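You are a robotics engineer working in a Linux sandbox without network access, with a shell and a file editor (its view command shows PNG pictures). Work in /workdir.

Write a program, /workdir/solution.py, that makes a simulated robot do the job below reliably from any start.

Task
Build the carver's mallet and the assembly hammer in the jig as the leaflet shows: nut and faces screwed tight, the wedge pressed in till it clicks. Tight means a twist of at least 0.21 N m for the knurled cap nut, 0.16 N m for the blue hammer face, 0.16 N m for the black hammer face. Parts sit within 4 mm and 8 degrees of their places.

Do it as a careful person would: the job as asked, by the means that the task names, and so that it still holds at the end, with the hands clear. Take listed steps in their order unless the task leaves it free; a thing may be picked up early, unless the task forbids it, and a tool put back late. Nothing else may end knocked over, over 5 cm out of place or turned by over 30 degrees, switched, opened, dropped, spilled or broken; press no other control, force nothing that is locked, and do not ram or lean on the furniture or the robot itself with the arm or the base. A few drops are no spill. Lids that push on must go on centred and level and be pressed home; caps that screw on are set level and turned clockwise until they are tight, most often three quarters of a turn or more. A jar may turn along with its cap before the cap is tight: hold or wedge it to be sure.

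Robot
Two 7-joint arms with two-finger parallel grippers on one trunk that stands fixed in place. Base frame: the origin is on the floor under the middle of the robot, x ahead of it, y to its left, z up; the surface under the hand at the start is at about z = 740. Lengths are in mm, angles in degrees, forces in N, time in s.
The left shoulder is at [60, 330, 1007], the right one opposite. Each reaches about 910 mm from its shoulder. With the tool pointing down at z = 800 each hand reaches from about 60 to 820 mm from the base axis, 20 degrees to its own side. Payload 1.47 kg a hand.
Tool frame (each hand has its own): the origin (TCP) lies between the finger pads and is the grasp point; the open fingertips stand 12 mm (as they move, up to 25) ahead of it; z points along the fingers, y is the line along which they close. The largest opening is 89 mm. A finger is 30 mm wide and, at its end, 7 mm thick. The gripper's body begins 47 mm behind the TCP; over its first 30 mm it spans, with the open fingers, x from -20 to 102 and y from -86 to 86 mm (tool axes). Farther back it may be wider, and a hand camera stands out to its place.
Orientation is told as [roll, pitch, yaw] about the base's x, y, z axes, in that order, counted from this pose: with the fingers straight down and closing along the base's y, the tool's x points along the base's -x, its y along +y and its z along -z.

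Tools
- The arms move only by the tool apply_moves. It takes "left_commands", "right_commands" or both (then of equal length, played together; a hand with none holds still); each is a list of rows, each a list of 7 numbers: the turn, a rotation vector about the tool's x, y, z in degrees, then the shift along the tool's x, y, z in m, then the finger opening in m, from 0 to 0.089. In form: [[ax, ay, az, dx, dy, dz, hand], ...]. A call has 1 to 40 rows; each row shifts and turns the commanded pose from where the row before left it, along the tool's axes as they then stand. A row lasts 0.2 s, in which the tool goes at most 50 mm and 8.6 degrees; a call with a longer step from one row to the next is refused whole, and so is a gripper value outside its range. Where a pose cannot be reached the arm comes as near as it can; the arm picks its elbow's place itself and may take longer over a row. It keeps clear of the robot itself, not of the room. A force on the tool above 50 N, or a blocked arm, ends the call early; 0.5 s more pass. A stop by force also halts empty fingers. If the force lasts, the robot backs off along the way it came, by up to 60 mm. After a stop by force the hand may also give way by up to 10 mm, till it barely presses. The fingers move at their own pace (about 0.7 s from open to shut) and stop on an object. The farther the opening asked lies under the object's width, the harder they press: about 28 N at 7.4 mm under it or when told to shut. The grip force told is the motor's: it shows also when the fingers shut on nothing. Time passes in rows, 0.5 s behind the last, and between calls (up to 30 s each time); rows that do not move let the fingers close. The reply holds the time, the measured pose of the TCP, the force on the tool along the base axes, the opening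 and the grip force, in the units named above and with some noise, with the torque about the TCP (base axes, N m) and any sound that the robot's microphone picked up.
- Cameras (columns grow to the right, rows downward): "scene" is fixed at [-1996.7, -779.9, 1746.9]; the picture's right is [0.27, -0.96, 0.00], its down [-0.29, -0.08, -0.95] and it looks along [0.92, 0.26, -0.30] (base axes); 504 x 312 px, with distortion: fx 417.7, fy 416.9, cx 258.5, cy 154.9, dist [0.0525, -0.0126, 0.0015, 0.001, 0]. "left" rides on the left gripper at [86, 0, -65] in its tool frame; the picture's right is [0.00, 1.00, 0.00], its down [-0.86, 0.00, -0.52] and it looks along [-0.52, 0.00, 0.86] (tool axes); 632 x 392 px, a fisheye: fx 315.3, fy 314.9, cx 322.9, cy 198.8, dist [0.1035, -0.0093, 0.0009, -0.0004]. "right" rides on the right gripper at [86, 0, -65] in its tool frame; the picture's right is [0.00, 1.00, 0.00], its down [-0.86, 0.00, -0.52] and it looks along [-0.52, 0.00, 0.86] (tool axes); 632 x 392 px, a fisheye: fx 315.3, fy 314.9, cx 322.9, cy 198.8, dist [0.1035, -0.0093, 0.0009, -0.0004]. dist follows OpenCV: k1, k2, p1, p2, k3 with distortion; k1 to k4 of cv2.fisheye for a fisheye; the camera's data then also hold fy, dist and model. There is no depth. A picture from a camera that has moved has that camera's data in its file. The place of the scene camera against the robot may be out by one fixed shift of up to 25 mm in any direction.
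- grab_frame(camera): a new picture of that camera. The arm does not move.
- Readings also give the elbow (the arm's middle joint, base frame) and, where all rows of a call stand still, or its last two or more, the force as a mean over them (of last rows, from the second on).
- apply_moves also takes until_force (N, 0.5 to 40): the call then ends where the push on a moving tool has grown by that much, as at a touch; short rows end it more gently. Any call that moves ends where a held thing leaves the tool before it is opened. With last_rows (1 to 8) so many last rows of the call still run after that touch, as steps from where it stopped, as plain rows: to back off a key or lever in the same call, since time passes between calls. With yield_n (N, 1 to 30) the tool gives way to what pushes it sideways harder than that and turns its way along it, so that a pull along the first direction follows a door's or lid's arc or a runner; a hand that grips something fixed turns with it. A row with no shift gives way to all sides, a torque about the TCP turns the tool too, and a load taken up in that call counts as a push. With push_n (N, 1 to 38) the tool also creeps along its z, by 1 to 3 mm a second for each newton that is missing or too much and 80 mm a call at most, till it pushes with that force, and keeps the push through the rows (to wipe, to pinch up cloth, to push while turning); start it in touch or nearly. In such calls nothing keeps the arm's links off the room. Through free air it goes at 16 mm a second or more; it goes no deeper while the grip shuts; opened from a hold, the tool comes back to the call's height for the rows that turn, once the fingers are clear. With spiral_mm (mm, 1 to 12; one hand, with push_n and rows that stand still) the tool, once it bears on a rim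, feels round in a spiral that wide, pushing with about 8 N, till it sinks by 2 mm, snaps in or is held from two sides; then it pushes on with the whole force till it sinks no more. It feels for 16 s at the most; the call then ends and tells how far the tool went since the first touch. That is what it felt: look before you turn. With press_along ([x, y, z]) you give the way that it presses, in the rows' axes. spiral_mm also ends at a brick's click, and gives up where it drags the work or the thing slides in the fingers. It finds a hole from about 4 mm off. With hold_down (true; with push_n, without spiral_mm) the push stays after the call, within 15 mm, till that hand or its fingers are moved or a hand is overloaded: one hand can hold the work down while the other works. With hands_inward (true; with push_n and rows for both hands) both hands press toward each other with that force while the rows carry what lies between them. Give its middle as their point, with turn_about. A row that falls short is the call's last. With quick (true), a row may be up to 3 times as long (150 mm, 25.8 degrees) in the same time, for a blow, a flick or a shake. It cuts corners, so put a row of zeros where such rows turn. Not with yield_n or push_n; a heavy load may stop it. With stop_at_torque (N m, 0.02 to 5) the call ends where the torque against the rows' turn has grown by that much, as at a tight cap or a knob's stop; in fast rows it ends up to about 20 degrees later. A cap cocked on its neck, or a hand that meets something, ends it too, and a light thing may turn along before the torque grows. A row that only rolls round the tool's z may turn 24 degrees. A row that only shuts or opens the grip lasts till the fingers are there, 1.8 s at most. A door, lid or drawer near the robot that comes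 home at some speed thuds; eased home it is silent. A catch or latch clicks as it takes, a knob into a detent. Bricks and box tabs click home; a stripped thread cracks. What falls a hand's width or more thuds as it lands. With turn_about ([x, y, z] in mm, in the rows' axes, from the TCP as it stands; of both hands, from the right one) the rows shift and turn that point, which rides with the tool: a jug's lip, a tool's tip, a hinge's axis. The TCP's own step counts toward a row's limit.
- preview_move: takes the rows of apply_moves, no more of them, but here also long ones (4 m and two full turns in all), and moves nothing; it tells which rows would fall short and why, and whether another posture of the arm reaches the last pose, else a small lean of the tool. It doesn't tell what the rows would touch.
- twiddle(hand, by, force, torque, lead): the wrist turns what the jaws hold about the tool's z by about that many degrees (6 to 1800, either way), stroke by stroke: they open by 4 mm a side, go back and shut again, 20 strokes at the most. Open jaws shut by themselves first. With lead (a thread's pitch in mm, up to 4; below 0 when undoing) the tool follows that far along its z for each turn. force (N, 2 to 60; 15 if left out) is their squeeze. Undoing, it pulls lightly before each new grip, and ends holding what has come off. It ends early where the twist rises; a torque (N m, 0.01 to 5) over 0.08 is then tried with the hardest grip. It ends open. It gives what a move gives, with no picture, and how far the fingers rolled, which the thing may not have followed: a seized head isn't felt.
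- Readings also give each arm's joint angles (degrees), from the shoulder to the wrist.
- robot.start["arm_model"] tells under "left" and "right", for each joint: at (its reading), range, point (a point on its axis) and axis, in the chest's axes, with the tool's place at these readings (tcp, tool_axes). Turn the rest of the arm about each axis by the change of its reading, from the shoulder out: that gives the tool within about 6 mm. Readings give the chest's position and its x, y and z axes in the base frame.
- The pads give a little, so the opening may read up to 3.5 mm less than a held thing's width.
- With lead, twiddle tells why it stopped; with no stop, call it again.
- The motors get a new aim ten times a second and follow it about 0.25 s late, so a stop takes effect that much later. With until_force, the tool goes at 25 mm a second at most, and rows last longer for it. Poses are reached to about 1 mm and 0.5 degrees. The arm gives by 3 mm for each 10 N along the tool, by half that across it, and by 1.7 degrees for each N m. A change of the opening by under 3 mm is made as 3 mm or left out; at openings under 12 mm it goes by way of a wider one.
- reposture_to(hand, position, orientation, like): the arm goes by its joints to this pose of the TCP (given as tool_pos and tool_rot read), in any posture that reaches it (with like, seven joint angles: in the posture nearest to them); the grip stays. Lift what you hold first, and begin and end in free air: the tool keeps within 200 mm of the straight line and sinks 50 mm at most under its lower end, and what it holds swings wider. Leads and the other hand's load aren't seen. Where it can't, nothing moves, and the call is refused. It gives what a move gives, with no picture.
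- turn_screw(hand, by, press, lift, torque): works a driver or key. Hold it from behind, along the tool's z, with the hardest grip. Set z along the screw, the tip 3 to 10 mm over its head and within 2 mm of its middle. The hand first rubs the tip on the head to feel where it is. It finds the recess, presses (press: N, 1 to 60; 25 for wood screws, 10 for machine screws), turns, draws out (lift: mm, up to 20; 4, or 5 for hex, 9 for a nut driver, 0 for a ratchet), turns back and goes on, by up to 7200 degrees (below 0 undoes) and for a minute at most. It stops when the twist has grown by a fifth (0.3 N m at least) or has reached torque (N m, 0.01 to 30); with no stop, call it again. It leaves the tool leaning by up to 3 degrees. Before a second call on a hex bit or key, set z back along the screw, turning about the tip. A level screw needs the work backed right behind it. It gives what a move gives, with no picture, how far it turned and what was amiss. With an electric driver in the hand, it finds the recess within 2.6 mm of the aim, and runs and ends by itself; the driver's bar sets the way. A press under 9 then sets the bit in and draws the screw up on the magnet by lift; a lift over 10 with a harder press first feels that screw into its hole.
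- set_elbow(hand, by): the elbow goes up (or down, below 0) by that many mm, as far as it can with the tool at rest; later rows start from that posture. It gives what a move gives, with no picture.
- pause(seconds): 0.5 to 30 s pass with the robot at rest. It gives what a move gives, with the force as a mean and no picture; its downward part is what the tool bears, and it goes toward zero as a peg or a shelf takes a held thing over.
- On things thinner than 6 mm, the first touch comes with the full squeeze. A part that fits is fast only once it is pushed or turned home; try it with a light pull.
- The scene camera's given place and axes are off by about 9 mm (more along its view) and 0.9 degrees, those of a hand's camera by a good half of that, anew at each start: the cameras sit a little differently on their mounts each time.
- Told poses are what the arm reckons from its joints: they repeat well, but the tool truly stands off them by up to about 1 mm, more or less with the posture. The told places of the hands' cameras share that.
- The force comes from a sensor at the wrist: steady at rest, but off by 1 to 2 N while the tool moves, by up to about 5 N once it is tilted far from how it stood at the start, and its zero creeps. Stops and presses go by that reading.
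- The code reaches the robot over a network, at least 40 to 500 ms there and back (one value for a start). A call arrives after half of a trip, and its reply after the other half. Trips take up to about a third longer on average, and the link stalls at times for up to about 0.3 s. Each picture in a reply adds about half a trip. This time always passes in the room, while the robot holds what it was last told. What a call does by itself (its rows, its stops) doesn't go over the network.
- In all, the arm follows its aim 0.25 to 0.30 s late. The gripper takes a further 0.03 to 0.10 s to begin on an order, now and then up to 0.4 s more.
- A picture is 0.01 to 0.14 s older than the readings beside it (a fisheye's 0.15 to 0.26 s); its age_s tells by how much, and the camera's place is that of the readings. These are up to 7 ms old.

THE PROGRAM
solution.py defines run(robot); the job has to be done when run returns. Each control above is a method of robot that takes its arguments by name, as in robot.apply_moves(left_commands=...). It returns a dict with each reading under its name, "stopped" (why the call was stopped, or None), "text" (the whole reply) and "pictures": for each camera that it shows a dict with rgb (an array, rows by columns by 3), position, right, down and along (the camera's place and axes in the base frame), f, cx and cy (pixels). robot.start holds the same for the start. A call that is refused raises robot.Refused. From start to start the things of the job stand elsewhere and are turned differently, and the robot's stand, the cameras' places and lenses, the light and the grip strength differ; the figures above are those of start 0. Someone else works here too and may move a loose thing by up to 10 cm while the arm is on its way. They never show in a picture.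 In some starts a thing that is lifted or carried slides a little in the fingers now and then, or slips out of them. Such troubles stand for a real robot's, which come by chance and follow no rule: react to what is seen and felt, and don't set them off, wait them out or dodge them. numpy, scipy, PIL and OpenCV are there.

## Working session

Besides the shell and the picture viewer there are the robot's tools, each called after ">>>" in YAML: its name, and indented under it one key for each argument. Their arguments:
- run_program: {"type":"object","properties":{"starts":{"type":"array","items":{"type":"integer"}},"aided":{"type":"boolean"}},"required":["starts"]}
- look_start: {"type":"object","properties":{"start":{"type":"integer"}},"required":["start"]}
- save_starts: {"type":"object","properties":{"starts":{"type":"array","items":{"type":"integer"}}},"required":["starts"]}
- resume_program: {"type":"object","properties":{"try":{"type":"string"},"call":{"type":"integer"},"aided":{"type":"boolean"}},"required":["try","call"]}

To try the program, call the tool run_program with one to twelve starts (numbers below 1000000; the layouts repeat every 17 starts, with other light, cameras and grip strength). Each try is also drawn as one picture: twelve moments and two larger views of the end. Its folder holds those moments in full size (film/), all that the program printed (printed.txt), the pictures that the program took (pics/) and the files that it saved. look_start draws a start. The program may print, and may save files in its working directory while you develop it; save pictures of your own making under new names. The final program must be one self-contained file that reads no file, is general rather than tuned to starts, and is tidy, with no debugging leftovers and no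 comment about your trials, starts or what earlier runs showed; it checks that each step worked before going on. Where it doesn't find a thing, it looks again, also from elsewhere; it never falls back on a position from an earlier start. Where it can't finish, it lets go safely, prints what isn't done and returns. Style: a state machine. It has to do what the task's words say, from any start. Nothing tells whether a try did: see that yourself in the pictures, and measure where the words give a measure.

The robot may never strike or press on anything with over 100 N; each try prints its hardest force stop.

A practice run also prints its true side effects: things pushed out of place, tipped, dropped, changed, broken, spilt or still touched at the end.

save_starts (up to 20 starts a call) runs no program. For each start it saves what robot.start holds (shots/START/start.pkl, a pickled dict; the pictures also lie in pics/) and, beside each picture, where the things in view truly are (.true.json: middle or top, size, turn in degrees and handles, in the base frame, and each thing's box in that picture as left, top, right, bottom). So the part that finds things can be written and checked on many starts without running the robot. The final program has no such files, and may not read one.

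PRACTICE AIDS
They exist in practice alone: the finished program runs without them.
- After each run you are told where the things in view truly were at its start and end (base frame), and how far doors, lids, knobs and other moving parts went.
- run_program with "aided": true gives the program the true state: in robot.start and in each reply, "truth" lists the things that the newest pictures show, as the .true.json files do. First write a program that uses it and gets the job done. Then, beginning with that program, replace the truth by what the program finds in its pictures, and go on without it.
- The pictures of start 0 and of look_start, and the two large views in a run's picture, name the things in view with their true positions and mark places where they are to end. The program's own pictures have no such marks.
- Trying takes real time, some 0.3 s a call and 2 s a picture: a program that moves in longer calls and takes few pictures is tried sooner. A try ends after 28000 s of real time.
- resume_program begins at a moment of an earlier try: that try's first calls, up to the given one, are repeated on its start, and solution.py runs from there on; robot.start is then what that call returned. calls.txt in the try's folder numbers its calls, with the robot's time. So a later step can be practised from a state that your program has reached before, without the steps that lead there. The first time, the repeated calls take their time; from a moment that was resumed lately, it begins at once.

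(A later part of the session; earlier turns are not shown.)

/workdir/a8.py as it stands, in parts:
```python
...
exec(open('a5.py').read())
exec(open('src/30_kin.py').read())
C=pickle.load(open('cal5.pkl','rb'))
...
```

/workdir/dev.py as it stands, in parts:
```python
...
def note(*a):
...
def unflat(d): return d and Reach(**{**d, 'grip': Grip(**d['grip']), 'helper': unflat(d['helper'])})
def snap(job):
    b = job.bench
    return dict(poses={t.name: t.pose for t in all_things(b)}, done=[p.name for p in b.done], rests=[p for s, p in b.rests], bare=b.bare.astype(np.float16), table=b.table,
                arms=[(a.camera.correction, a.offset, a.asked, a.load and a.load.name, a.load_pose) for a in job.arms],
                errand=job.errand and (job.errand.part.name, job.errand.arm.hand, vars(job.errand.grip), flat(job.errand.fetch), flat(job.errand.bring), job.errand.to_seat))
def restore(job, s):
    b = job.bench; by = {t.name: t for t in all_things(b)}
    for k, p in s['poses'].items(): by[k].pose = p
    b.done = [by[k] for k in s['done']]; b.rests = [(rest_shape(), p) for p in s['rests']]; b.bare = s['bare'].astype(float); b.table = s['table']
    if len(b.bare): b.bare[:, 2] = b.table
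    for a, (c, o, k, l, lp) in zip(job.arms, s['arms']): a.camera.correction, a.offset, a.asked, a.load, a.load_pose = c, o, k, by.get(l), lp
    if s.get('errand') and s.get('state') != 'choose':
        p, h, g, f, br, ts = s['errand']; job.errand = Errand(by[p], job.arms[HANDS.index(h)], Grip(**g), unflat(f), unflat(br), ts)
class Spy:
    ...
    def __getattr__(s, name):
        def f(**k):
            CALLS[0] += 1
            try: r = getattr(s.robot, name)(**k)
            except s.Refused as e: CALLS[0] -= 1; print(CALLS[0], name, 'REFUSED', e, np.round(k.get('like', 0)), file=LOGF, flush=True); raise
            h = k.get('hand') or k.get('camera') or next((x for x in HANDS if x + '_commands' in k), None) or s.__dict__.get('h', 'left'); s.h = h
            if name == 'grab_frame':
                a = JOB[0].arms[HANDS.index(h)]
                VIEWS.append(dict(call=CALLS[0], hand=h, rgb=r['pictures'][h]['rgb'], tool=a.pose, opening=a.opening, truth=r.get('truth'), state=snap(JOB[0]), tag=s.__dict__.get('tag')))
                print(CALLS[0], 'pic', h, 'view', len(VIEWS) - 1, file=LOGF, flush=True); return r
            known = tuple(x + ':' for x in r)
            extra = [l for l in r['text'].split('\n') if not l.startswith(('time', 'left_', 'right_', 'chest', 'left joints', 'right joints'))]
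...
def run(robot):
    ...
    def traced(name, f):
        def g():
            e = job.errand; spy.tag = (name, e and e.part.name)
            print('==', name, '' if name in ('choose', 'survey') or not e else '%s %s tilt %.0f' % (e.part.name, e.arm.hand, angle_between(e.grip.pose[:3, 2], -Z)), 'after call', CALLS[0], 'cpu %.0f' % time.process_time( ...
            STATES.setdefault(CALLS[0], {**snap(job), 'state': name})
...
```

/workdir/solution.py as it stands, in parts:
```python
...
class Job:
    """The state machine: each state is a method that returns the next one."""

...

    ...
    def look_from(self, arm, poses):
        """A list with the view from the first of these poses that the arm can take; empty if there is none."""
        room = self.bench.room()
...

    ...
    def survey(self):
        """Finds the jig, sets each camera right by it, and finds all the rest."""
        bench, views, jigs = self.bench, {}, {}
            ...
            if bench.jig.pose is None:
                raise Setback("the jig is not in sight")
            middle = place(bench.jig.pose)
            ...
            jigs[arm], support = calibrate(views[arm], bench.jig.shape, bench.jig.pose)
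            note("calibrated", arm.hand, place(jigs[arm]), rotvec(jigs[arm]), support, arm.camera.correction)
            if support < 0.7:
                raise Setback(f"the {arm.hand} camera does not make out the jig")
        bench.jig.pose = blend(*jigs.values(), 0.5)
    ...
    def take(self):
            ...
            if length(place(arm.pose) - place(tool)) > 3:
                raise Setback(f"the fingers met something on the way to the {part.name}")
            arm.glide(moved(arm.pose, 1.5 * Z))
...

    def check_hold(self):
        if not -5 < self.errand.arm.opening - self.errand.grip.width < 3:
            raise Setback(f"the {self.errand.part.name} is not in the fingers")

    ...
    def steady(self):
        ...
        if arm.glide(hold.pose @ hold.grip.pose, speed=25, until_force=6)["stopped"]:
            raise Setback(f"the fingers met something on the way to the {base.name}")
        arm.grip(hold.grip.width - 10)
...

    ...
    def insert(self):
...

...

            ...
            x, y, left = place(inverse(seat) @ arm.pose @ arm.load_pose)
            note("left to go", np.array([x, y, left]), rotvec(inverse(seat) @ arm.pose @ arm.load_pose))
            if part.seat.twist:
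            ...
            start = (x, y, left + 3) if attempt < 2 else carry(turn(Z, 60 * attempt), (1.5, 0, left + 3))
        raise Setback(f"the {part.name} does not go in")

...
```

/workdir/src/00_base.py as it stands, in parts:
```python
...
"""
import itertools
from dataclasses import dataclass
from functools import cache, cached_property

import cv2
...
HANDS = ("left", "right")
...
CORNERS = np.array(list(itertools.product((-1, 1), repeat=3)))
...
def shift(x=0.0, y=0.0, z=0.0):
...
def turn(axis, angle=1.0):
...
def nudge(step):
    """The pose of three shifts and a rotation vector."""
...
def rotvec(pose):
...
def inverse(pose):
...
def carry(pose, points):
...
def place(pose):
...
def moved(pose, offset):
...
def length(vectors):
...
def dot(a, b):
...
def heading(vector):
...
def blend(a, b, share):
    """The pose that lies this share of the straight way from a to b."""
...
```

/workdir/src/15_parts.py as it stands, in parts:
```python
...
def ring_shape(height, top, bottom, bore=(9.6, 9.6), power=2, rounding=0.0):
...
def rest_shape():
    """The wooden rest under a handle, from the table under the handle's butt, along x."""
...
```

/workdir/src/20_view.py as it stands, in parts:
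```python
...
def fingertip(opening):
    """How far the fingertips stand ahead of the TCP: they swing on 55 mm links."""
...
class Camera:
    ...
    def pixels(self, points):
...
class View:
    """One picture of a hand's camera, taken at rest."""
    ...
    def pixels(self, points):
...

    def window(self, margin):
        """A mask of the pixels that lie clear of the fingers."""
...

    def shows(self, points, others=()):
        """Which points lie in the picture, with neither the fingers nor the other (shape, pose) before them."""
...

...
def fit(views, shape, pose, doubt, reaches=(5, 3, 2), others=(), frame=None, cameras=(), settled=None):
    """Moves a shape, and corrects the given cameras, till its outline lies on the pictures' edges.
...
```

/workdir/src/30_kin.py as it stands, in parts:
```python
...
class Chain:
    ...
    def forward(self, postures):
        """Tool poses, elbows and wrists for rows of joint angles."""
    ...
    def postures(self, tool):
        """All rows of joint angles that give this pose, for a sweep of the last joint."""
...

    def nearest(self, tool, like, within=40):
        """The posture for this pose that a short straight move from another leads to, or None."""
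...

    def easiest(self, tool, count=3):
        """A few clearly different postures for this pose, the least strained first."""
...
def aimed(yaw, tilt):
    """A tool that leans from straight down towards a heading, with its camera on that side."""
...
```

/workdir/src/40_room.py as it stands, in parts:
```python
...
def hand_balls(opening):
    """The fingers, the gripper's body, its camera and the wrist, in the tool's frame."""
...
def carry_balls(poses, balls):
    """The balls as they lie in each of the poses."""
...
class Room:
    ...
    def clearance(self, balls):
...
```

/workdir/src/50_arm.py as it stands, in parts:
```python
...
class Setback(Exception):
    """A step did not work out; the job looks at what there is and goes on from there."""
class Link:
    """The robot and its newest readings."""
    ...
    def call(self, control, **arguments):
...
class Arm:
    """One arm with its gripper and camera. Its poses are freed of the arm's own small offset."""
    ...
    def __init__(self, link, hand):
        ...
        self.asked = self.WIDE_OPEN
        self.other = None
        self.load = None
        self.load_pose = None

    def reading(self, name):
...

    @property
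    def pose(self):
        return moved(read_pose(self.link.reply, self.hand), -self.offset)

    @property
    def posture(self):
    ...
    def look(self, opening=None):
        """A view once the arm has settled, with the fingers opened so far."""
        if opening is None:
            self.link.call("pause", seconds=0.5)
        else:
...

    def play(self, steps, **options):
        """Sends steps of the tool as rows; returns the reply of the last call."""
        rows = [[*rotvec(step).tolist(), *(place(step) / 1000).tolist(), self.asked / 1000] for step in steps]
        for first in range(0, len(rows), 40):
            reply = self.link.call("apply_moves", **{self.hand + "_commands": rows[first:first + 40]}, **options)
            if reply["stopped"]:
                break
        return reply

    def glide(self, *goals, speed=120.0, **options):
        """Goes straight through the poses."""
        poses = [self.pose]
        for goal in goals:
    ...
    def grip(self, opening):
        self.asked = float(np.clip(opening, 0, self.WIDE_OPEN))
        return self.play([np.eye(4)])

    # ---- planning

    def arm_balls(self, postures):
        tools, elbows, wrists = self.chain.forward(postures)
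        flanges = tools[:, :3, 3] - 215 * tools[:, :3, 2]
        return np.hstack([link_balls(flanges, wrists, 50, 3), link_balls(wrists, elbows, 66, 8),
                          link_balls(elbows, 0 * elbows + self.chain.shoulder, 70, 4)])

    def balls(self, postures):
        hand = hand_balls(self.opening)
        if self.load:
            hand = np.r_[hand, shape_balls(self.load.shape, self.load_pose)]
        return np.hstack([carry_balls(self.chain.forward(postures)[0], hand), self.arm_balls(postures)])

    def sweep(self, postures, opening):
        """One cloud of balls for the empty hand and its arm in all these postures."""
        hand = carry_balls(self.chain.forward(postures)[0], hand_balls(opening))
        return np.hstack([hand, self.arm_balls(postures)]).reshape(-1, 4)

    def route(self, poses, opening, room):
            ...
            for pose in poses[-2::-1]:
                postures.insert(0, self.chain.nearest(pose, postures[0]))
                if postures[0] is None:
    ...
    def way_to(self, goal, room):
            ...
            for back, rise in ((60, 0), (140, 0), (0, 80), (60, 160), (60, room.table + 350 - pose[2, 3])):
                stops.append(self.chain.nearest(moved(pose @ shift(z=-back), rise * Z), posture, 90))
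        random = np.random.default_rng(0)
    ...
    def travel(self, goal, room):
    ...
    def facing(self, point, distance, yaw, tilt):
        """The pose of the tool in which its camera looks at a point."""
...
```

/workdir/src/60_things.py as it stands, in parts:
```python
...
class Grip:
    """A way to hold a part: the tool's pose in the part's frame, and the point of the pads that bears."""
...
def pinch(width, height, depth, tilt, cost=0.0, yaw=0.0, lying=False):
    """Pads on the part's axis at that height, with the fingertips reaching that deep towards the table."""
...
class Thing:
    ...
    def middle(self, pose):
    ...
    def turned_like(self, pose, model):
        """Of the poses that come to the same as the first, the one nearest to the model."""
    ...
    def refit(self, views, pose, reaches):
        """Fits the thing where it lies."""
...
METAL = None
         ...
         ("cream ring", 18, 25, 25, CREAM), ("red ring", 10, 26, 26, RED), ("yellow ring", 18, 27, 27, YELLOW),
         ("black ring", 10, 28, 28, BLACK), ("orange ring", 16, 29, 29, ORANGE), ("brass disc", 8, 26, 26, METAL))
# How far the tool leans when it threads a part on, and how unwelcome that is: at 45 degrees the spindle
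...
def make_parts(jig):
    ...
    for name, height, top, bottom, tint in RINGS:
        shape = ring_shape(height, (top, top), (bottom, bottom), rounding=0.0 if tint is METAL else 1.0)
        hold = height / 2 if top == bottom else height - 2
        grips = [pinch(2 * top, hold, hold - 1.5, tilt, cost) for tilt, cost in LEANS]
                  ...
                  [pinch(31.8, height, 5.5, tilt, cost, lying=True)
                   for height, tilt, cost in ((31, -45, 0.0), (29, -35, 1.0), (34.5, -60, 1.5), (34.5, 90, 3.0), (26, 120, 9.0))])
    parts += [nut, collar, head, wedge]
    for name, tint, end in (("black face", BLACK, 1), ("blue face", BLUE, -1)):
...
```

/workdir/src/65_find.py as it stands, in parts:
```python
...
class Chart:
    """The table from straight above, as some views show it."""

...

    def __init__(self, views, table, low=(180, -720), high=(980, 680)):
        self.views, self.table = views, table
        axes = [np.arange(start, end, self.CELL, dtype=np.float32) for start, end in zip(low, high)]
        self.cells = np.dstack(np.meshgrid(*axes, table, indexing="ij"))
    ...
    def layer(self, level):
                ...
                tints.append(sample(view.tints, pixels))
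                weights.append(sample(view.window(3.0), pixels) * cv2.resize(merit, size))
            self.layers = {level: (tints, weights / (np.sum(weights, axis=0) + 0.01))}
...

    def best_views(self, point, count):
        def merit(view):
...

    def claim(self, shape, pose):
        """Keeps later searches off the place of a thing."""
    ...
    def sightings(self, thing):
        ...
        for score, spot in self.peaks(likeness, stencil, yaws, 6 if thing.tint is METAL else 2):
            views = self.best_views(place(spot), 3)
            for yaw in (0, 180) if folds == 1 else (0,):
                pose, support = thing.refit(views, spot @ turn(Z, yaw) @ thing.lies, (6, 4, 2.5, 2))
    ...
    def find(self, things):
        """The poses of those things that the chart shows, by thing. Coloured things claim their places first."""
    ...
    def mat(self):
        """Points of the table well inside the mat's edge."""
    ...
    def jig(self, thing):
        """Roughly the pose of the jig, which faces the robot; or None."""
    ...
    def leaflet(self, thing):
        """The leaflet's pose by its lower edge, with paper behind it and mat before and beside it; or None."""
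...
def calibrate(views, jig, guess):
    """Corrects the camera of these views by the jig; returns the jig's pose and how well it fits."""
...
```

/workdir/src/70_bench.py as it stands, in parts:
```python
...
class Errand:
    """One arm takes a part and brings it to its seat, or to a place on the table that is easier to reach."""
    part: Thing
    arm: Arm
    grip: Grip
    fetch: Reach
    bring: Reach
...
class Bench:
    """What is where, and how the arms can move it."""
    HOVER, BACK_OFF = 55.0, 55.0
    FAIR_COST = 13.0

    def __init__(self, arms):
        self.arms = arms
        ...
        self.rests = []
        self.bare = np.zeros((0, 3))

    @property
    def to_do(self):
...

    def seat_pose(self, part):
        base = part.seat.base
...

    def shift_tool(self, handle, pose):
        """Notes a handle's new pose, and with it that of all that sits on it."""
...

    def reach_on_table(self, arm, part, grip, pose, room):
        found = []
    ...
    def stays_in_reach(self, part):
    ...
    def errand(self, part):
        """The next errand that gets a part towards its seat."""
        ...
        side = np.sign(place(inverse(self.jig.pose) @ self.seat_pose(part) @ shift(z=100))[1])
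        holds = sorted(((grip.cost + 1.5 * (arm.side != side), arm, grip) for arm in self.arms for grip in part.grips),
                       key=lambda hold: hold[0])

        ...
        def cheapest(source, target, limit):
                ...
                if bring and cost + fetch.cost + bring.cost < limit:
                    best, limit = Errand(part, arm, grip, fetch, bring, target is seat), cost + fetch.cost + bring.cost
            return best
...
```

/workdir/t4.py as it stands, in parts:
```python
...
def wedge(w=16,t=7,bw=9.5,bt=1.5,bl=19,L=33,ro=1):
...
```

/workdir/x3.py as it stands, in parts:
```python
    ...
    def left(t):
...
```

View /workdir/v/a.png

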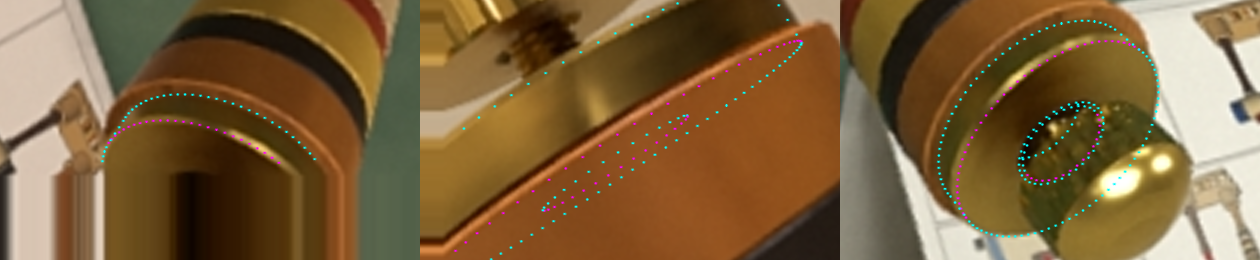

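```bash
cd /workdir && python3 - <<'E'
def sub(f,*pairs):
    s=open(f).read()
    for a,b in pairs:
        if isinstance(a,tuple): i=s.index(a[0]);j=s.index(a[1],i);s=s[:i]+b+s[j:]
        else:
            assert a in s,(f,a);s=s.replace(a,b)
    open(f,'w').write(s)
open('ed.py','w').write('''def sub(f,*pairs):
    s=open(f).read()
    for a,b in pairs:
        if isinstance(a,tuple): i=s.index(a[0]);j=s.index(a[1],i);s=s[:i]+b+s[j:]
        else:
            assert a in s,(f,a);s=s.replace(a,b)
    open(f,'w').write(s)
''')
sub('src/30_kin.py',(("    def nearest(","    def easiest("),'''    def follow(self, posture, tool):
        """The posture that a straight move to this pose leads to, the joints turning the least; or None."""
        for _ in range(8):
            tools = self.forward(posture + 1e-4 * np.eye(8, 7, -1))[0]
            errors = ((tool - tools)[:, :3] / (1, 1, 1, 300)).reshape(8, -1)
            if length(errors[0]) < 5e-4:
                return posture if np.all((posture >= self.low) & (posture <= self.high)) else None
            step = np.linalg.lstsq((errors[0] - errors[1:]).T / 1e-4, errors[0], rcond=1e-3)[0]
            posture = posture + step * min(1, 15 / length(step))
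        return None

'''))
sub('src/50_arm.py',
("self.chain.nearest(pose, postures[0])","self.chain.follow(postures[0], pose)"),
("self.chain.nearest(moved(pose @ shift(z=-back), rise * Z), posture, 90)","self.chain.follow(posture, moved(pose @ shift(z=-back), rise * Z))"),
(("    def play(","    def glide("),'''    def play(self, steps, **options):
        """Sends steps of the tool as rows; returns why they ended early, or None."""
        rows = [[*rotvec(step).tolist(), *(place(step) / 1000).tolist(), self.asked / 1000] for step in steps]
        reply = self.link.call("apply_moves", **{self.hand + "_commands": rows[:40]}, **options)
        too_far = re.search(r"out of reach.*?row (\\d+)", reply["text"])
        if too_far and not reply["stopped"]:
            back = [-value for value in rows[int(too_far[1]) - 1][:6]] + [self.asked / 1000]
            self.link.call("apply_moves", **{self.hand + "_commands": [back]})
            return "out of reach"
        return reply["stopped"] or (self.play(steps[40:], **options) if steps[40:] else None)

'''),
('''        return self.play([np.eye(4)])
''','''        self.play([np.eye(4)])

    def twist(self, axis):
        """The moment about the z of a pose, at rest."""
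        moments = []
        for _ in range(3):
            self.link.call("pause", seconds=0.5)
            lever = (place(self.pose) - place(axis)) / 1000
            moments.append(self.reading("moment") + np.cross(lever, self.reading("contact_force")))
        return np.mean(moments, axis=0) @ axis[:3, 2]

    def go_in(self, way_out):
        """Notes that the hand leaves free air here, and in which direction it gets back."""
        self.way_out = way_out, place(self.pose)

    def back_out(self):
        if self.way_out:
            direction, free = self.way_out
            self.glide(moved(self.pose, direction * max(dot(free - place(self.pose), direction), 0)), speed=80)
            self.way_out = None
'''),
("        self.other = None\n","        self.other = None\n        self.way_out = None\n"))
sub('src/00_base.py',("import itertools\n","import itertools\nimport re\nfrom collections import Counter\n"))
sub('src/60_things.py',
('("brass disc", 8, 26, 26, METAL))','("brass disc", 8, 25.3, 25.3, METAL))'),
('''        shape = ring_shape(height, (top, top), (bottom, bottom), rounding=0.0 if tint is METAL else 1.0)
''','''        bore = 10.4 if name == "brass disc" else 9.6
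        shape = ring_shape(height, (top, top), (bottom, bottom), (bore, bore), rounding=0.0 if tint is METAL else 1.0)
'''),
('''(34.5, 90, 3.0), (26, 120, 9.0))])
''','''(34.5, 90, 3.0))])
    for (width, along, yaw), tilt in itertools.product(((31.8, 9.5, 0), (31.8, 9.5, 180), (33, 0, 90), (33, 0, -90)), (30, 55)):
        grip = pinch(width, 7, 5.5, tilt, 14.0 + (along == 0), yaw)
        wedge.grips.append(replace(grip, pose=inverse(wedge.lies) @ shift(along) @ grip.pose))
'''))
sub('src/00_base.py',("from dataclasses import dataclass","from dataclasses import dataclass, replace"))
sub('src/20_view.py',(("    def window(","    def shows("),'''    def window(self, others):
        """A mask of the pixels that lie clear of the fingers and of the other (shape, pose)."""
        mask = np.zeros(self.rgb.shape[:2], np.uint8)
        mask[5:-5, 5:-5] = 1
        for shape, pose in [(self.fingers, self.tool), *others]:
            for centre, half, _ in shape.bulk:
                corners = self.pixels(carry(pose @ centre, CORNERS * np.add(half, 3)))
                cv2.fillConvexPoly(mask, cv2.convexHull(corners.astype(np.int32)), 0)
        return mask

'''))
sub('src/65_find.py',
('''as some views show it."""''','''as some views show it between the (shape, pose) things that stand on it."""'''),
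("def __init__(self, views, table, low","def __init__(self, views, table, standing=(), low"),
("        self.views, self.table = views, table\n","        self.views, self.table, self.standing = views, table, standing\n"),
("view.window(3.0)","view.window(self.standing)"),
(("    def best_views(","    def claim("),'''    def best_views(self, point, count=3):
        def merit(view):
            sight = place(view.pose) - point
            shown = np.mean(view.shows(point + 20 * CORNERS * (1, 1, 0), self.standing))
            return (shown - 0.6) * sight[2] / length(sight) ** 2
        return [view for view in sorted(self.views, key=merit)[-count:] if merit(view) > 0]

'''),
("views = self.best_views(place(spot), 3)\n            for yaw in (0, 180) if folds == 1 else (0,):","views = self.best_views(place(spot))\n            for yaw in () if not views else (0, 180) if folds == 1 else (0,):"))
sub('src/70_bench.py',
("    arm: Arm\n    grip: Grip\n    fetch","    arm: Arm\n    fetch"),
("Errand(part, arm, grip, fetch, bring, target is seat)","Errand(part, arm, fetch, bring, target is seat)"),
("        self.bare = np.zeros((0, 3))\n","        self.bare = np.zeros((0, 3))\n        self.failures = Counter()\n"),
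('''        holds = sorted(((grip.cost + 1.5 * (arm.side != side), arm, grip) for arm in self.arms for grip in part.grips),
                       key=lambda hold: hold[0])''','''        holds = sorted(((grip.cost + 1.5 * (arm.side != side) + self.failures[arm, grip], arm, grip)
                        for arm in self.arms for grip in part.grips), key=lambda hold: hold[0])'''),
(("    def shift_tool(","    def reach_on_table("),'''    def take_stock(self, views):
        """Checks the places of the loose things against these views, and finds those that have none."""
        chart = Chart(views, self.table, [(part.shape, part.pose) for part in self.done])
        loose = [self.block, *self.to_do]
        for thing in loose:
            if thing.pose is not None:
                near = [view for view in chart.best_views(thing.middle(thing.pose))
                        if length(place(view.pose) - thing.middle(thing.pose)) < 380]
                if len(near) > 1 and thing.refit(near, thing.pose, (3, 2))[1] < self.SEEN:
                    note("gone", thing.name)
                    thing.pose = None
        for thing in (self.jig, self.leaflet, *loose):
            if thing.pose is not None:
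                chart.claim(thing.shape, thing.pose)
        for thing, pose in chart.find([thing for thing in loose if thing.pose is None]).items():
            note("found", thing.name, thing.middle(pose))
            thing.pose = pose
        if not len(self.bare):
            self.bare = chart.mat()

'''),
("    FAIR_COST = 13.0\n","    FAIR_COST = 13.0\n    SEEN = 0.5\n"))
sub('dev.py',("vars(job.errand.grip), flat","None, flat"),("Grip(**g), unflat(f)","unflat(f)"),("e.grip.pose","e.fetch.grip.pose"))
s=open('tplan.py').read().replace("e.grip.pose","e.fetch.grip.pose");open('tplan.py','w').write(s)
E
cat > src/80_job.py <<'E'
# --------------------------------------------------------------------- job

class Job:
    """The state machine: each state is a method that returns the next one."""

    SURVEY_POSES = ((440, 420, 10), (600, 420, 38), (600, 130, 38), (440, 130, 10))
    JIG_VIEWS = (((0, 55), (40, 55), (-40, 55), (0, 40)), ((100, 0), (70, 15)), ((-100, 0), (-70, 15)))
    PATIENCE = 7

    def __init__(self, robot):
        self.link = Link(robot)
        self.arms = left, right = [Arm(self.link, hand) for hand in HANDS]
        left.other, right.other = right, left
        self.first_views = {arm: [View(arm.camera, robot.start["pictures"][arm.hand]["rgb"], arm.pose, arm.opening)]
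                            for arm in self.arms}
        self.bench = Bench(self.arms)
        self.errand = None
        self.setbacks = 0

    def run(self):
        state = self.survey
        while state:
            try:
                state = state()
            except Setback as setback:
                print(f"Setback: {setback}.")
                self.setbacks += 1
                state = self.recover if self.setbacks < self.PATIENCE + 4 else self.give_up

    # ---- helpers

    def park(self, arm):
        arm.travel(arm.home, self.bench.room())

    def look_from(self, arm, poses):
        """A list with the view from the first of these poses that the arm can take; empty if there is none."""
        room = self.bench.room()
        if arm.asked < arm.WIDE_OPEN and room.clearance(carry_balls(arm.pose, hand_balls(arm.WIDE_OPEN)))[0] > 5:
            arm.grip(arm.WIDE_OPEN)
        for pose in poses:
            route = arm.route([pose], arm.WIDE_OPEN, room)
            if route and room.clearance(arm.sweep(route[1], arm.WIDE_OPEN)) > 15:
                self.park(arm.other)
                arm.travel(route[1][0], room)
                return [arm.look(arm.WIDE_OPEN)]
        return []

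    def look_at(self, arm, point, distance, choices):
        """Like look_from; the choices are (yaw against the way from the shoulder, tilt)."""
        ahead = heading(point - arm.chain.shoulder)
        return self.look_from(arm, [arm.facing(point, distance, ahead + yaw, tilt) for yaw, tilt in choices])

    def scan(self, arm):
        """Views of the arm's half of the table, from other places after each setback."""
        aside = turn(Z, 137 * self.setbacks)[:3, 0] * 50 * bool(self.setbacks)
        poses = [moved(aimed(0, tilt), aside + (x, y * arm.side, self.bench.table + 300))
                 for x, y, tilt in self.SURVEY_POSES]
        return [view for pose in poses for view in self.look_from(arm, [pose, moved(pose, 50 * Z)])]

    def holds_part(self):
        arm, width = self.errand.arm, self.errand.fetch.grip.width
        return arm.asked < width and -6 < arm.opening - width < 6

    def check_hold(self):
        if not self.holds_part():
            raise Setback(f"the {self.errand.part.name} is not in the fingers")

    def sight_load(self):
        """Sees how the part lies in the fingers; returns whether it is still fit to go in."""
        arm, part, grip = self.errand.arm, self.errand.part, self.errand.fetch.grip
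        view = arm.look()
        self.check_hold()
        pads, believed = arm.pose @ shift(*grip.point), arm.pose @ arm.load_pose
        best, support = believed, 0.0
        for x, z, pitch in sorted(itertools.product((0, -5, 5), (0, -5, 5), (0, -10, 10)), key=length):
            if support < 0.68:
                seed = pads @ nudge((x, 0, z, 0, pitch, 0)) @ inverse(pads) @ believed
                trial = fit([view], part.shape, seed, (2, 0.3, 2, 0.5, 3, 0.5), (10, 6, 4, 3, 2), frame=pads)
                best, support = max((best, support), trial, key=lambda result: result[1])
        slide = inverse(pads) @ best @ inverse(believed) @ pads
        note("in hand", place(slide), rotvec(slide), support)
        if support > 0.5 and (length(place(slide)) > 2.5 or length(rotvec(slide)) > 3.5):
            note("SLID")
            arm.load_pose = inverse(arm.pose) @ best
        return True

    def depth(self):
        """Where the part in the hand is against its seat."""
        arm, part = self.errand.arm, self.errand.part
        return place(inverse(self.errand.bring.pose) @ arm.pose @ arm.load_pose)

    # ---- states

    def survey(self):
        """Finds the jig, sets each camera right by it, and finds all the rest."""
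        bench, views, jigs = self.bench, {}, {}
        for arm in self.arms:
            views[arm] = self.scan(arm)
            chart = Chart(views[arm], bench.table)
            if bench.leaflet.pose is None:
                bench.leaflet.pose = chart.leaflet(bench.leaflet)
            bench.jig.pose = chart.jig(bench.jig)
            if bench.jig.pose is None:
                raise Setback("the jig is not in sight")
            for choices in self.JIG_VIEWS:
                views[arm] += self.look_at(arm, place(bench.jig.pose), 250, choices)
            views[arm] += self.first_views.pop(arm, [])
            jigs[arm], support = calibrate(views[arm], bench.jig.shape, bench.jig.pose)
            note("calibrated", arm.hand, place(jigs[arm]), rotvec(jigs[arm]), support, arm.camera.correction)
            if support < 0.7:
                arm.camera.correction *= 0
                raise Setback(f"the {arm.hand} camera does not make out the jig")
        bench.jig.pose = blend(*jigs.values(), 0.5)
        bench.table = bench.jig.pose[2, 3]
        for arm in self.arms:
            arm.offset = place(jigs[arm]) - place(bench.jig.pose)
            for view in views[arm]:
                view.tool = moved(view.tool, -arm.offset)
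        bench.take_stock(sum(views.values(), []))
        bench.rests = [(rest_shape(), shift(*place(part.pose)[:2], bench.table) @ turn(Z, heading(part.pose[:3, 2])))
                       for part in bench.parts[:2] if part.pose is not None]
        return self.choose

    def search(self):
        """Looks for missing parts: under the hand that had the last errand, then all over the table."""
        def outlooks():
            arm = self.errand.arm if self.errand else self.arms[1]
            if self.errand:
                below = np.r_[place(arm.pose)[:2], self.bench.table]
                yield [view for yaw in (-50, 50) for view in self.look_at(
                    arm, below, 280, [(share * yaw, tilt) for share in (1, 0.4, 2, 3) for tilt in (20, 40, 0)])]
            yield self.scan(arm)
            yield self.scan(arm.other)

        views = []
        for more in outlooks():
            views += more
            if views:
                self.bench.take_stock(views)
            if not self.bench.missing:
                return self.choose
        raise Setback(f"the {self.bench.missing[0].name} is not in sight")

    def choose(self):
        """Plans the next errand. A part that the growing tools would wall in is moved out first."""
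        bench = self.bench
        if not bench.to_do:
            return self.finish
        if bench.missing:
            return self.search
        walled_in = [part for part in bench.to_do if not bench.stays_in_reach(part)]
        self.errand = bench.errand((walled_in or bench.to_do)[0])
        return self.approach

    def approach(self):
        arm, part, fetch = self.errand.arm, self.errand.part, self.errand.fetch
        self.park(arm.other)
        arm.travel(fetch.posture, self.bench.room())
        pose, support = part.refit([arm.look(fetch.opening)], part.pose, (8, 5, 3, 2))
        note("seen", place(pose) - place(part.pose), support)
        part.pose = pose if support > self.bench.SEEN else None
        if part.pose is None:
            raise Setback(f"the {part.name} is not where it was")
        return self.take

    def take(self):
        arm, part, fetch = self.errand.arm, self.errand.part, self.errand.fetch
        pose, part.pose = part.turned_like(part.pose, fetch.pose), None
        tool = pose @ fetch.grip.pose
        arm.go_in(Z)
        if arm.glide(moved(tool, 45 * Z), tool, speed=25, until_force=6):
            if length(place(arm.pose) - place(tool)) > 3:
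                raise Setback(f"the fingers met something on the way to the {part.name}")
            arm.glide(moved(arm.pose, 1.5 * Z))
        arm.grip(fetch.grip.width - 10)
        self.check_hold()
        off_pads = place(inverse(arm.pose) @ tool) * (1, 0, 1)
        arm.load, arm.load_pose = part, moved(inverse(fetch.grip.pose), off_pads)
        arm.back_out()
        self.check_hold()
        return self.bring

    def bring(self):
        arm, bring = self.errand.arm, self.errand.bring
        arm.travel(bring.posture, self.bench.room())
        if not self.sight_load() and self.errand.to_seat:
            raise Setback(f"the {self.errand.part.name} has slid in the fingers")
        return self.put_down if not self.errand.to_seat else self.steady if bring.helper else self.insert

    def put_down(self):
        arm, part, bring = self.errand.arm, self.errand.part, self.errand.bring
        tool = bring.pose @ inverse(arm.load_pose)
        arm.go_in(Z)
        arm.glide(moved(tool, 40 * Z), moved(tool, -1.5 * Z), speed=25, until_force=3)
        self.check_hold()
        arm.grip(bring.opening)
        arm.load, part.pose = None, bring.pose
        arm.back_out()
        return self.choose if self.setbacks < self.PATIENCE else self.give_up

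    def steady(self):
        """The other hand holds the thing that the part screws onto."""
        arm, base, hold = self.errand.arm.other, self.errand.part.seat.base, self.errand.bring.helper
        arm.travel(hold.posture, self.bench.room())
        view = arm.look(hold.opening)
        handle = base if base.seat.base is self.bench.jig else base.seat.base
        others = [(part.shape, part.pose) for part in self.bench.done if part is not base]
        pose, support = fit([view], base.shape, base.pose, (0.3, 0.3, 0.3, 1, 1, 2), (20, 10, 5, 3, 2), others, handle.pose)
        note("lean", base.middle(pose) - base.middle(base.pose), rotvec(pose @ inverse(base.pose)), support)
        tool = hold.pose @ hold.grip.pose
        arm.go_in(-tool[:3, 2])
        if arm.glide(tool, speed=25, until_force=6):
            raise Setback(f"the fingers met something on the way to the {base.name}")
        arm.grip(hold.grip.width - 10)
        if abs(arm.opening - hold.grip.width) > 5:
            raise Setback(f"the {base.name} is not in the fingers")
        return self.insert

    def insert(self):
        """Feels the part into its seat, or onto the start of its thread."""
        arm, part, bring = self.errand.arm, self.errand.part, self.errand.bring

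        def tool(x, y, rise):
            return bring.pose @ shift(x, y, rise) @ inverse(arm.load_pose)

        deep_enough = part.seat.travel - 1 if part.seat.twist else bring.short + 4
        start = (0, 0, part.seat.travel + 8)
        arm.go_in(bring.pose[:3, 2])
        for attempt in range(9):
            arm.glide(tool(*start))
            arm.glide(tool(*start[:2], bring.short or -6), speed=25, until_force=8, yield_n=2)
            self.check_hold()
            x, y, rise = self.depth()
            note("left to go", self.depth())
            if rise < deep_enough:
                return self.screw if part.seat.twist else self.let_go
            start = (x, y, rise + 3) if attempt < 2 else carry(turn(Z, 60 * attempt), (1.8, 0, rise + 3))
        self.bench.failures[arm, bring.grip] += 1
        raise Setback(f"the {part.name} does not go in")

    def screw(self):
        """Turns the part clockwise, stroke by stroke, till the twist that the wrist feels is well over tight."""
        arm, part, bring = self.errand.arm, self.errand.part, self.errand.bring
        x, y, rise = self.depth()
        axis, aim, turned = bring.pose @ shift(x, y), 1.6 * part.seat.twist, 0.0

        def arc(start, end, rise):
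            return [axis @ turn(Z, -angle) @ shift(z=rise) @ inverse(arm.load_pose)
                    for angle in np.linspace(start, end, int(abs(end - start) / 6.5) + 2)[1:]]

        def angle():
            return -heading((inverse(axis) @ arm.pose @ arm.load_pose @ turn(Z, 100))[:, 0]) + 100

        for stroke in range(int(3600 / bring.stroke)):
            arm.glide(*arc(0, 0, rise - 1.5), *arc(0, bring.stroke - 5, rise - 1.5), stop_at_torque=aim)
            if stroke == 0 and not arm.glide(moved(arm.pose, 6 * axis[:3, 2]), speed=10, until_force=4):
                raise Setback(f"the thread of the {part.name} has not caught")
            turned += angle()
            if angle() < bring.stroke - 8:
                arm.glide(*arc(angle(), angle() + 5, rise - 1.5))
                loaded = arm.twist(axis)
                arm.grip(bring.opening)
                twist = loaded - arm.twist(axis)
                note("twist", twist, "turned", turned, "aim", aim)
                if twist > 1.35 * part.seat.twist:
                    return self.let_go
                aim += 0.04
            else:
                arm.grip(bring.opening)
            rise = 2.5
            arm.glide(*arc(angle(), 0, rise))
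            arm.grip(bring.grip.width - 10)
            self.check_hold()
        print(f"The {part.name} does not get tight.")
        return self.give_up

    def let_go(self):
        arm, part, bring = self.errand.arm, self.errand.part, self.errand.bring
        arm.grip(bring.opening)
        arm.load, arm.way_out, part.pose = None, None, self.bench.seat_pose(part)
        self.bench.done.append(part)
        self.setbacks = 0
        arm.glide(arm.pose @ shift(z=-self.bench.BACK_OFF))
        note("look", arm.look() and "")
        if bring.helper:
            arm.other.grip(bring.helper.opening)
            arm.other.back_out()
            note("look", arm.other.look() and "")
        return self.press if part.seat.clicks else self.choose

    def press(self):
        """Pushes the wedge home with the shut fingertips."""
        arm, part = self.errand.arm, self.errand.part
        top = carry(part.pose, np.max(part.shape.corners()[:, 2]) * Z)
        tool = shift(*top) @ aimed(0, 0) @ shift(z=-fingertip(0))
        arm.travel(arm.route([moved(tool, 50 * Z)], 0, self.bench.room())[1][0], self.bench.room())
        arm.grip(0)
        arm.go_in(Z)
        arm.glide(moved(tool, 20 * Z), moved(tool, -3 * Z), speed=25, until_force=3)
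        note("touch", place(arm.pose) - place(tool))
        arm.glide(moved(arm.pose, -20 * Z), speed=5, until_force=32)
        note("pressed", place(arm.pose) - place(tool))
        arm.back_out()
        return self.choose

    def recover(self):
        """Frees the hands after a setback. A part that is still held goes back to where it came from."""
        if not len(self.bench.bare):
            return self.survey if self.setbacks < self.PATIENCE else self.give_up
        for arm in self.arms:
            if arm.load and not self.holds_part():
                arm.load = None
            if arm.way_out and not arm.load and arm.opening < arm.asked + 15:
                arm.grip(arm.asked + 20)
            arm.back_out()
        if any(arm.load for arm in self.arms):
            self.park(self.errand.arm.other)
            self.errand = replace(self.errand, bring=self.errand.fetch, to_seat=False)
            return self.bring
        return self.choose if self.setbacks < self.PATIENCE else self.give_up

    def give_up(self):
        print("Not done:", ", ".join(part.name for part in self.bench.to_do))

    def finish(self):
        for arm in self.arms:
            self.park(arm)


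def run(robot):
    Job(robot).run()
E
python3 - <<'E'
exec(open('ed.py').read())
sub('src/70_bench.py',('''    def seat_pose(self''','''    @property
    def missing(self):
        return [part for part in self.to_do if part.pose is None]

    def seat_pose(self'''))
sub('src/50_arm.py',("        if opening is None:\n","        if opening in (None, self.asked):\n"))
E
(F=' h|FAIL|RELAY|STAGE|-' python3 tplan.py 0 1 2 3 4 5 6 7 8 > o0 2>&1 &  F=' h|FAIL|RELAY|STAGE|-' python3 tplan.py 9 10 11 12 13 14 15 16 > o1 2>&1; wait); cat o0 o1
```

```text
0 6s STAGE cream ring left25 [420.  50. 740.] nut:l25/4s120 h60/2 wedg:r45/3-11 face:r0/0 RELAY face:l0/4s120 h0/0 face:r25/3s200 h25/2
1 6s nut:r0/3s200 h60/2 wedg:r35/4-11 face:r0/0 RELAY face:l0/4s120 h0/0 face:r0/3s200 h25/2
2 6s nut:r45/6s120 h60/2 wedg:r45/3-11 face:r0/0 RELAY face:l0/4s120 h0/0 face:r45/1 RELAY face:r0/3s200 h25/2
3 6s nut:l25/3s120 h60/2 wedg:r45/4-11 face:r25/1 RELAY face:l0/5s80 h0/0 face:r25/2s200 h0/0
4 5s nut:l0/3s200 h60/2 wedg:r90/5-11 face:r0/0 RELAY face:l0/5s120 h0/0 face:r0/3s200 h0/0
5 6s nut:l25/4s120 h60/2 wedg:r45/4-11 face:r0/0 RELAY face:l0/4s120 h0/0 face:r0/2s200 h0/0
6 5s nut:l0/3s200 h60/2 wedg:l45/3-11 face:r0/0 RELAY face:l0/5s80 h0/0 face:r0/2s200 h0/0
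7 6s nut:l0/3s200 h60/1 wedg:r35/5-11 face:r0/3 RELAY face:l0/5s120 h0/0 face:r0/2s200 h0/0
8 5s nut:l25/4s120 h60/2 wedg:r90/8-11 face:r0/0 RELAY face:l0/4s120 h0/0 face:r0/3s200 h25/2
9 5s nut:l0/3s200 h60/2 wedg:r45/6-11 face:r0/3 RELAY face:l0/5s120 h0/1 face:r0/2s200 h0/0
10 5s nut:l0/3s200 h60/2 wedg:r90/4-11 face:r0/0 RELAY face:l0/5s120 h0/0 face:r0/2s200 h0/0
11 5s nut:l0/3s200 h60/2 wedg:r45/7-11 face:r0/3 RELAY face:l0/5s120 h0/1 face:r0/2s200 h0/0
12 6s nut:l25/4s120 h60/2 wedg:r120/1 RELAY wedg:l60/3-11 face:r0/0 RELAY face:l0/4s120 h0/0 face:r0/3s200 h25/2
13 5s nut:l0/3s200 h60/2 wedg:r45/3-11 face:r0/0 RELAY face:l0/5s80 h0/0 face:r0/2s200 h0/0
14 5s nut:l0/3s200 h60/2 wedg:r45/4-11 face:r0/0 RELAY face:l0/5s120 h0/0 face:r0/2s200 h0/0
15 5s STAGE yellow ring left25 [ 370. -140.  740.] nut:l0/3s200 h60/2 wedg:r45/4-11 face:r0/0 RELAY face:l0/5s120 h0/0 face:r0/2s200 h0/0
16 5s nut:l0/3s200 h60/2 wedg:r90/4-11 face:r0/1 RELAY face:l0/5s120 h0/0 face:r0/2s200 h0/0
```

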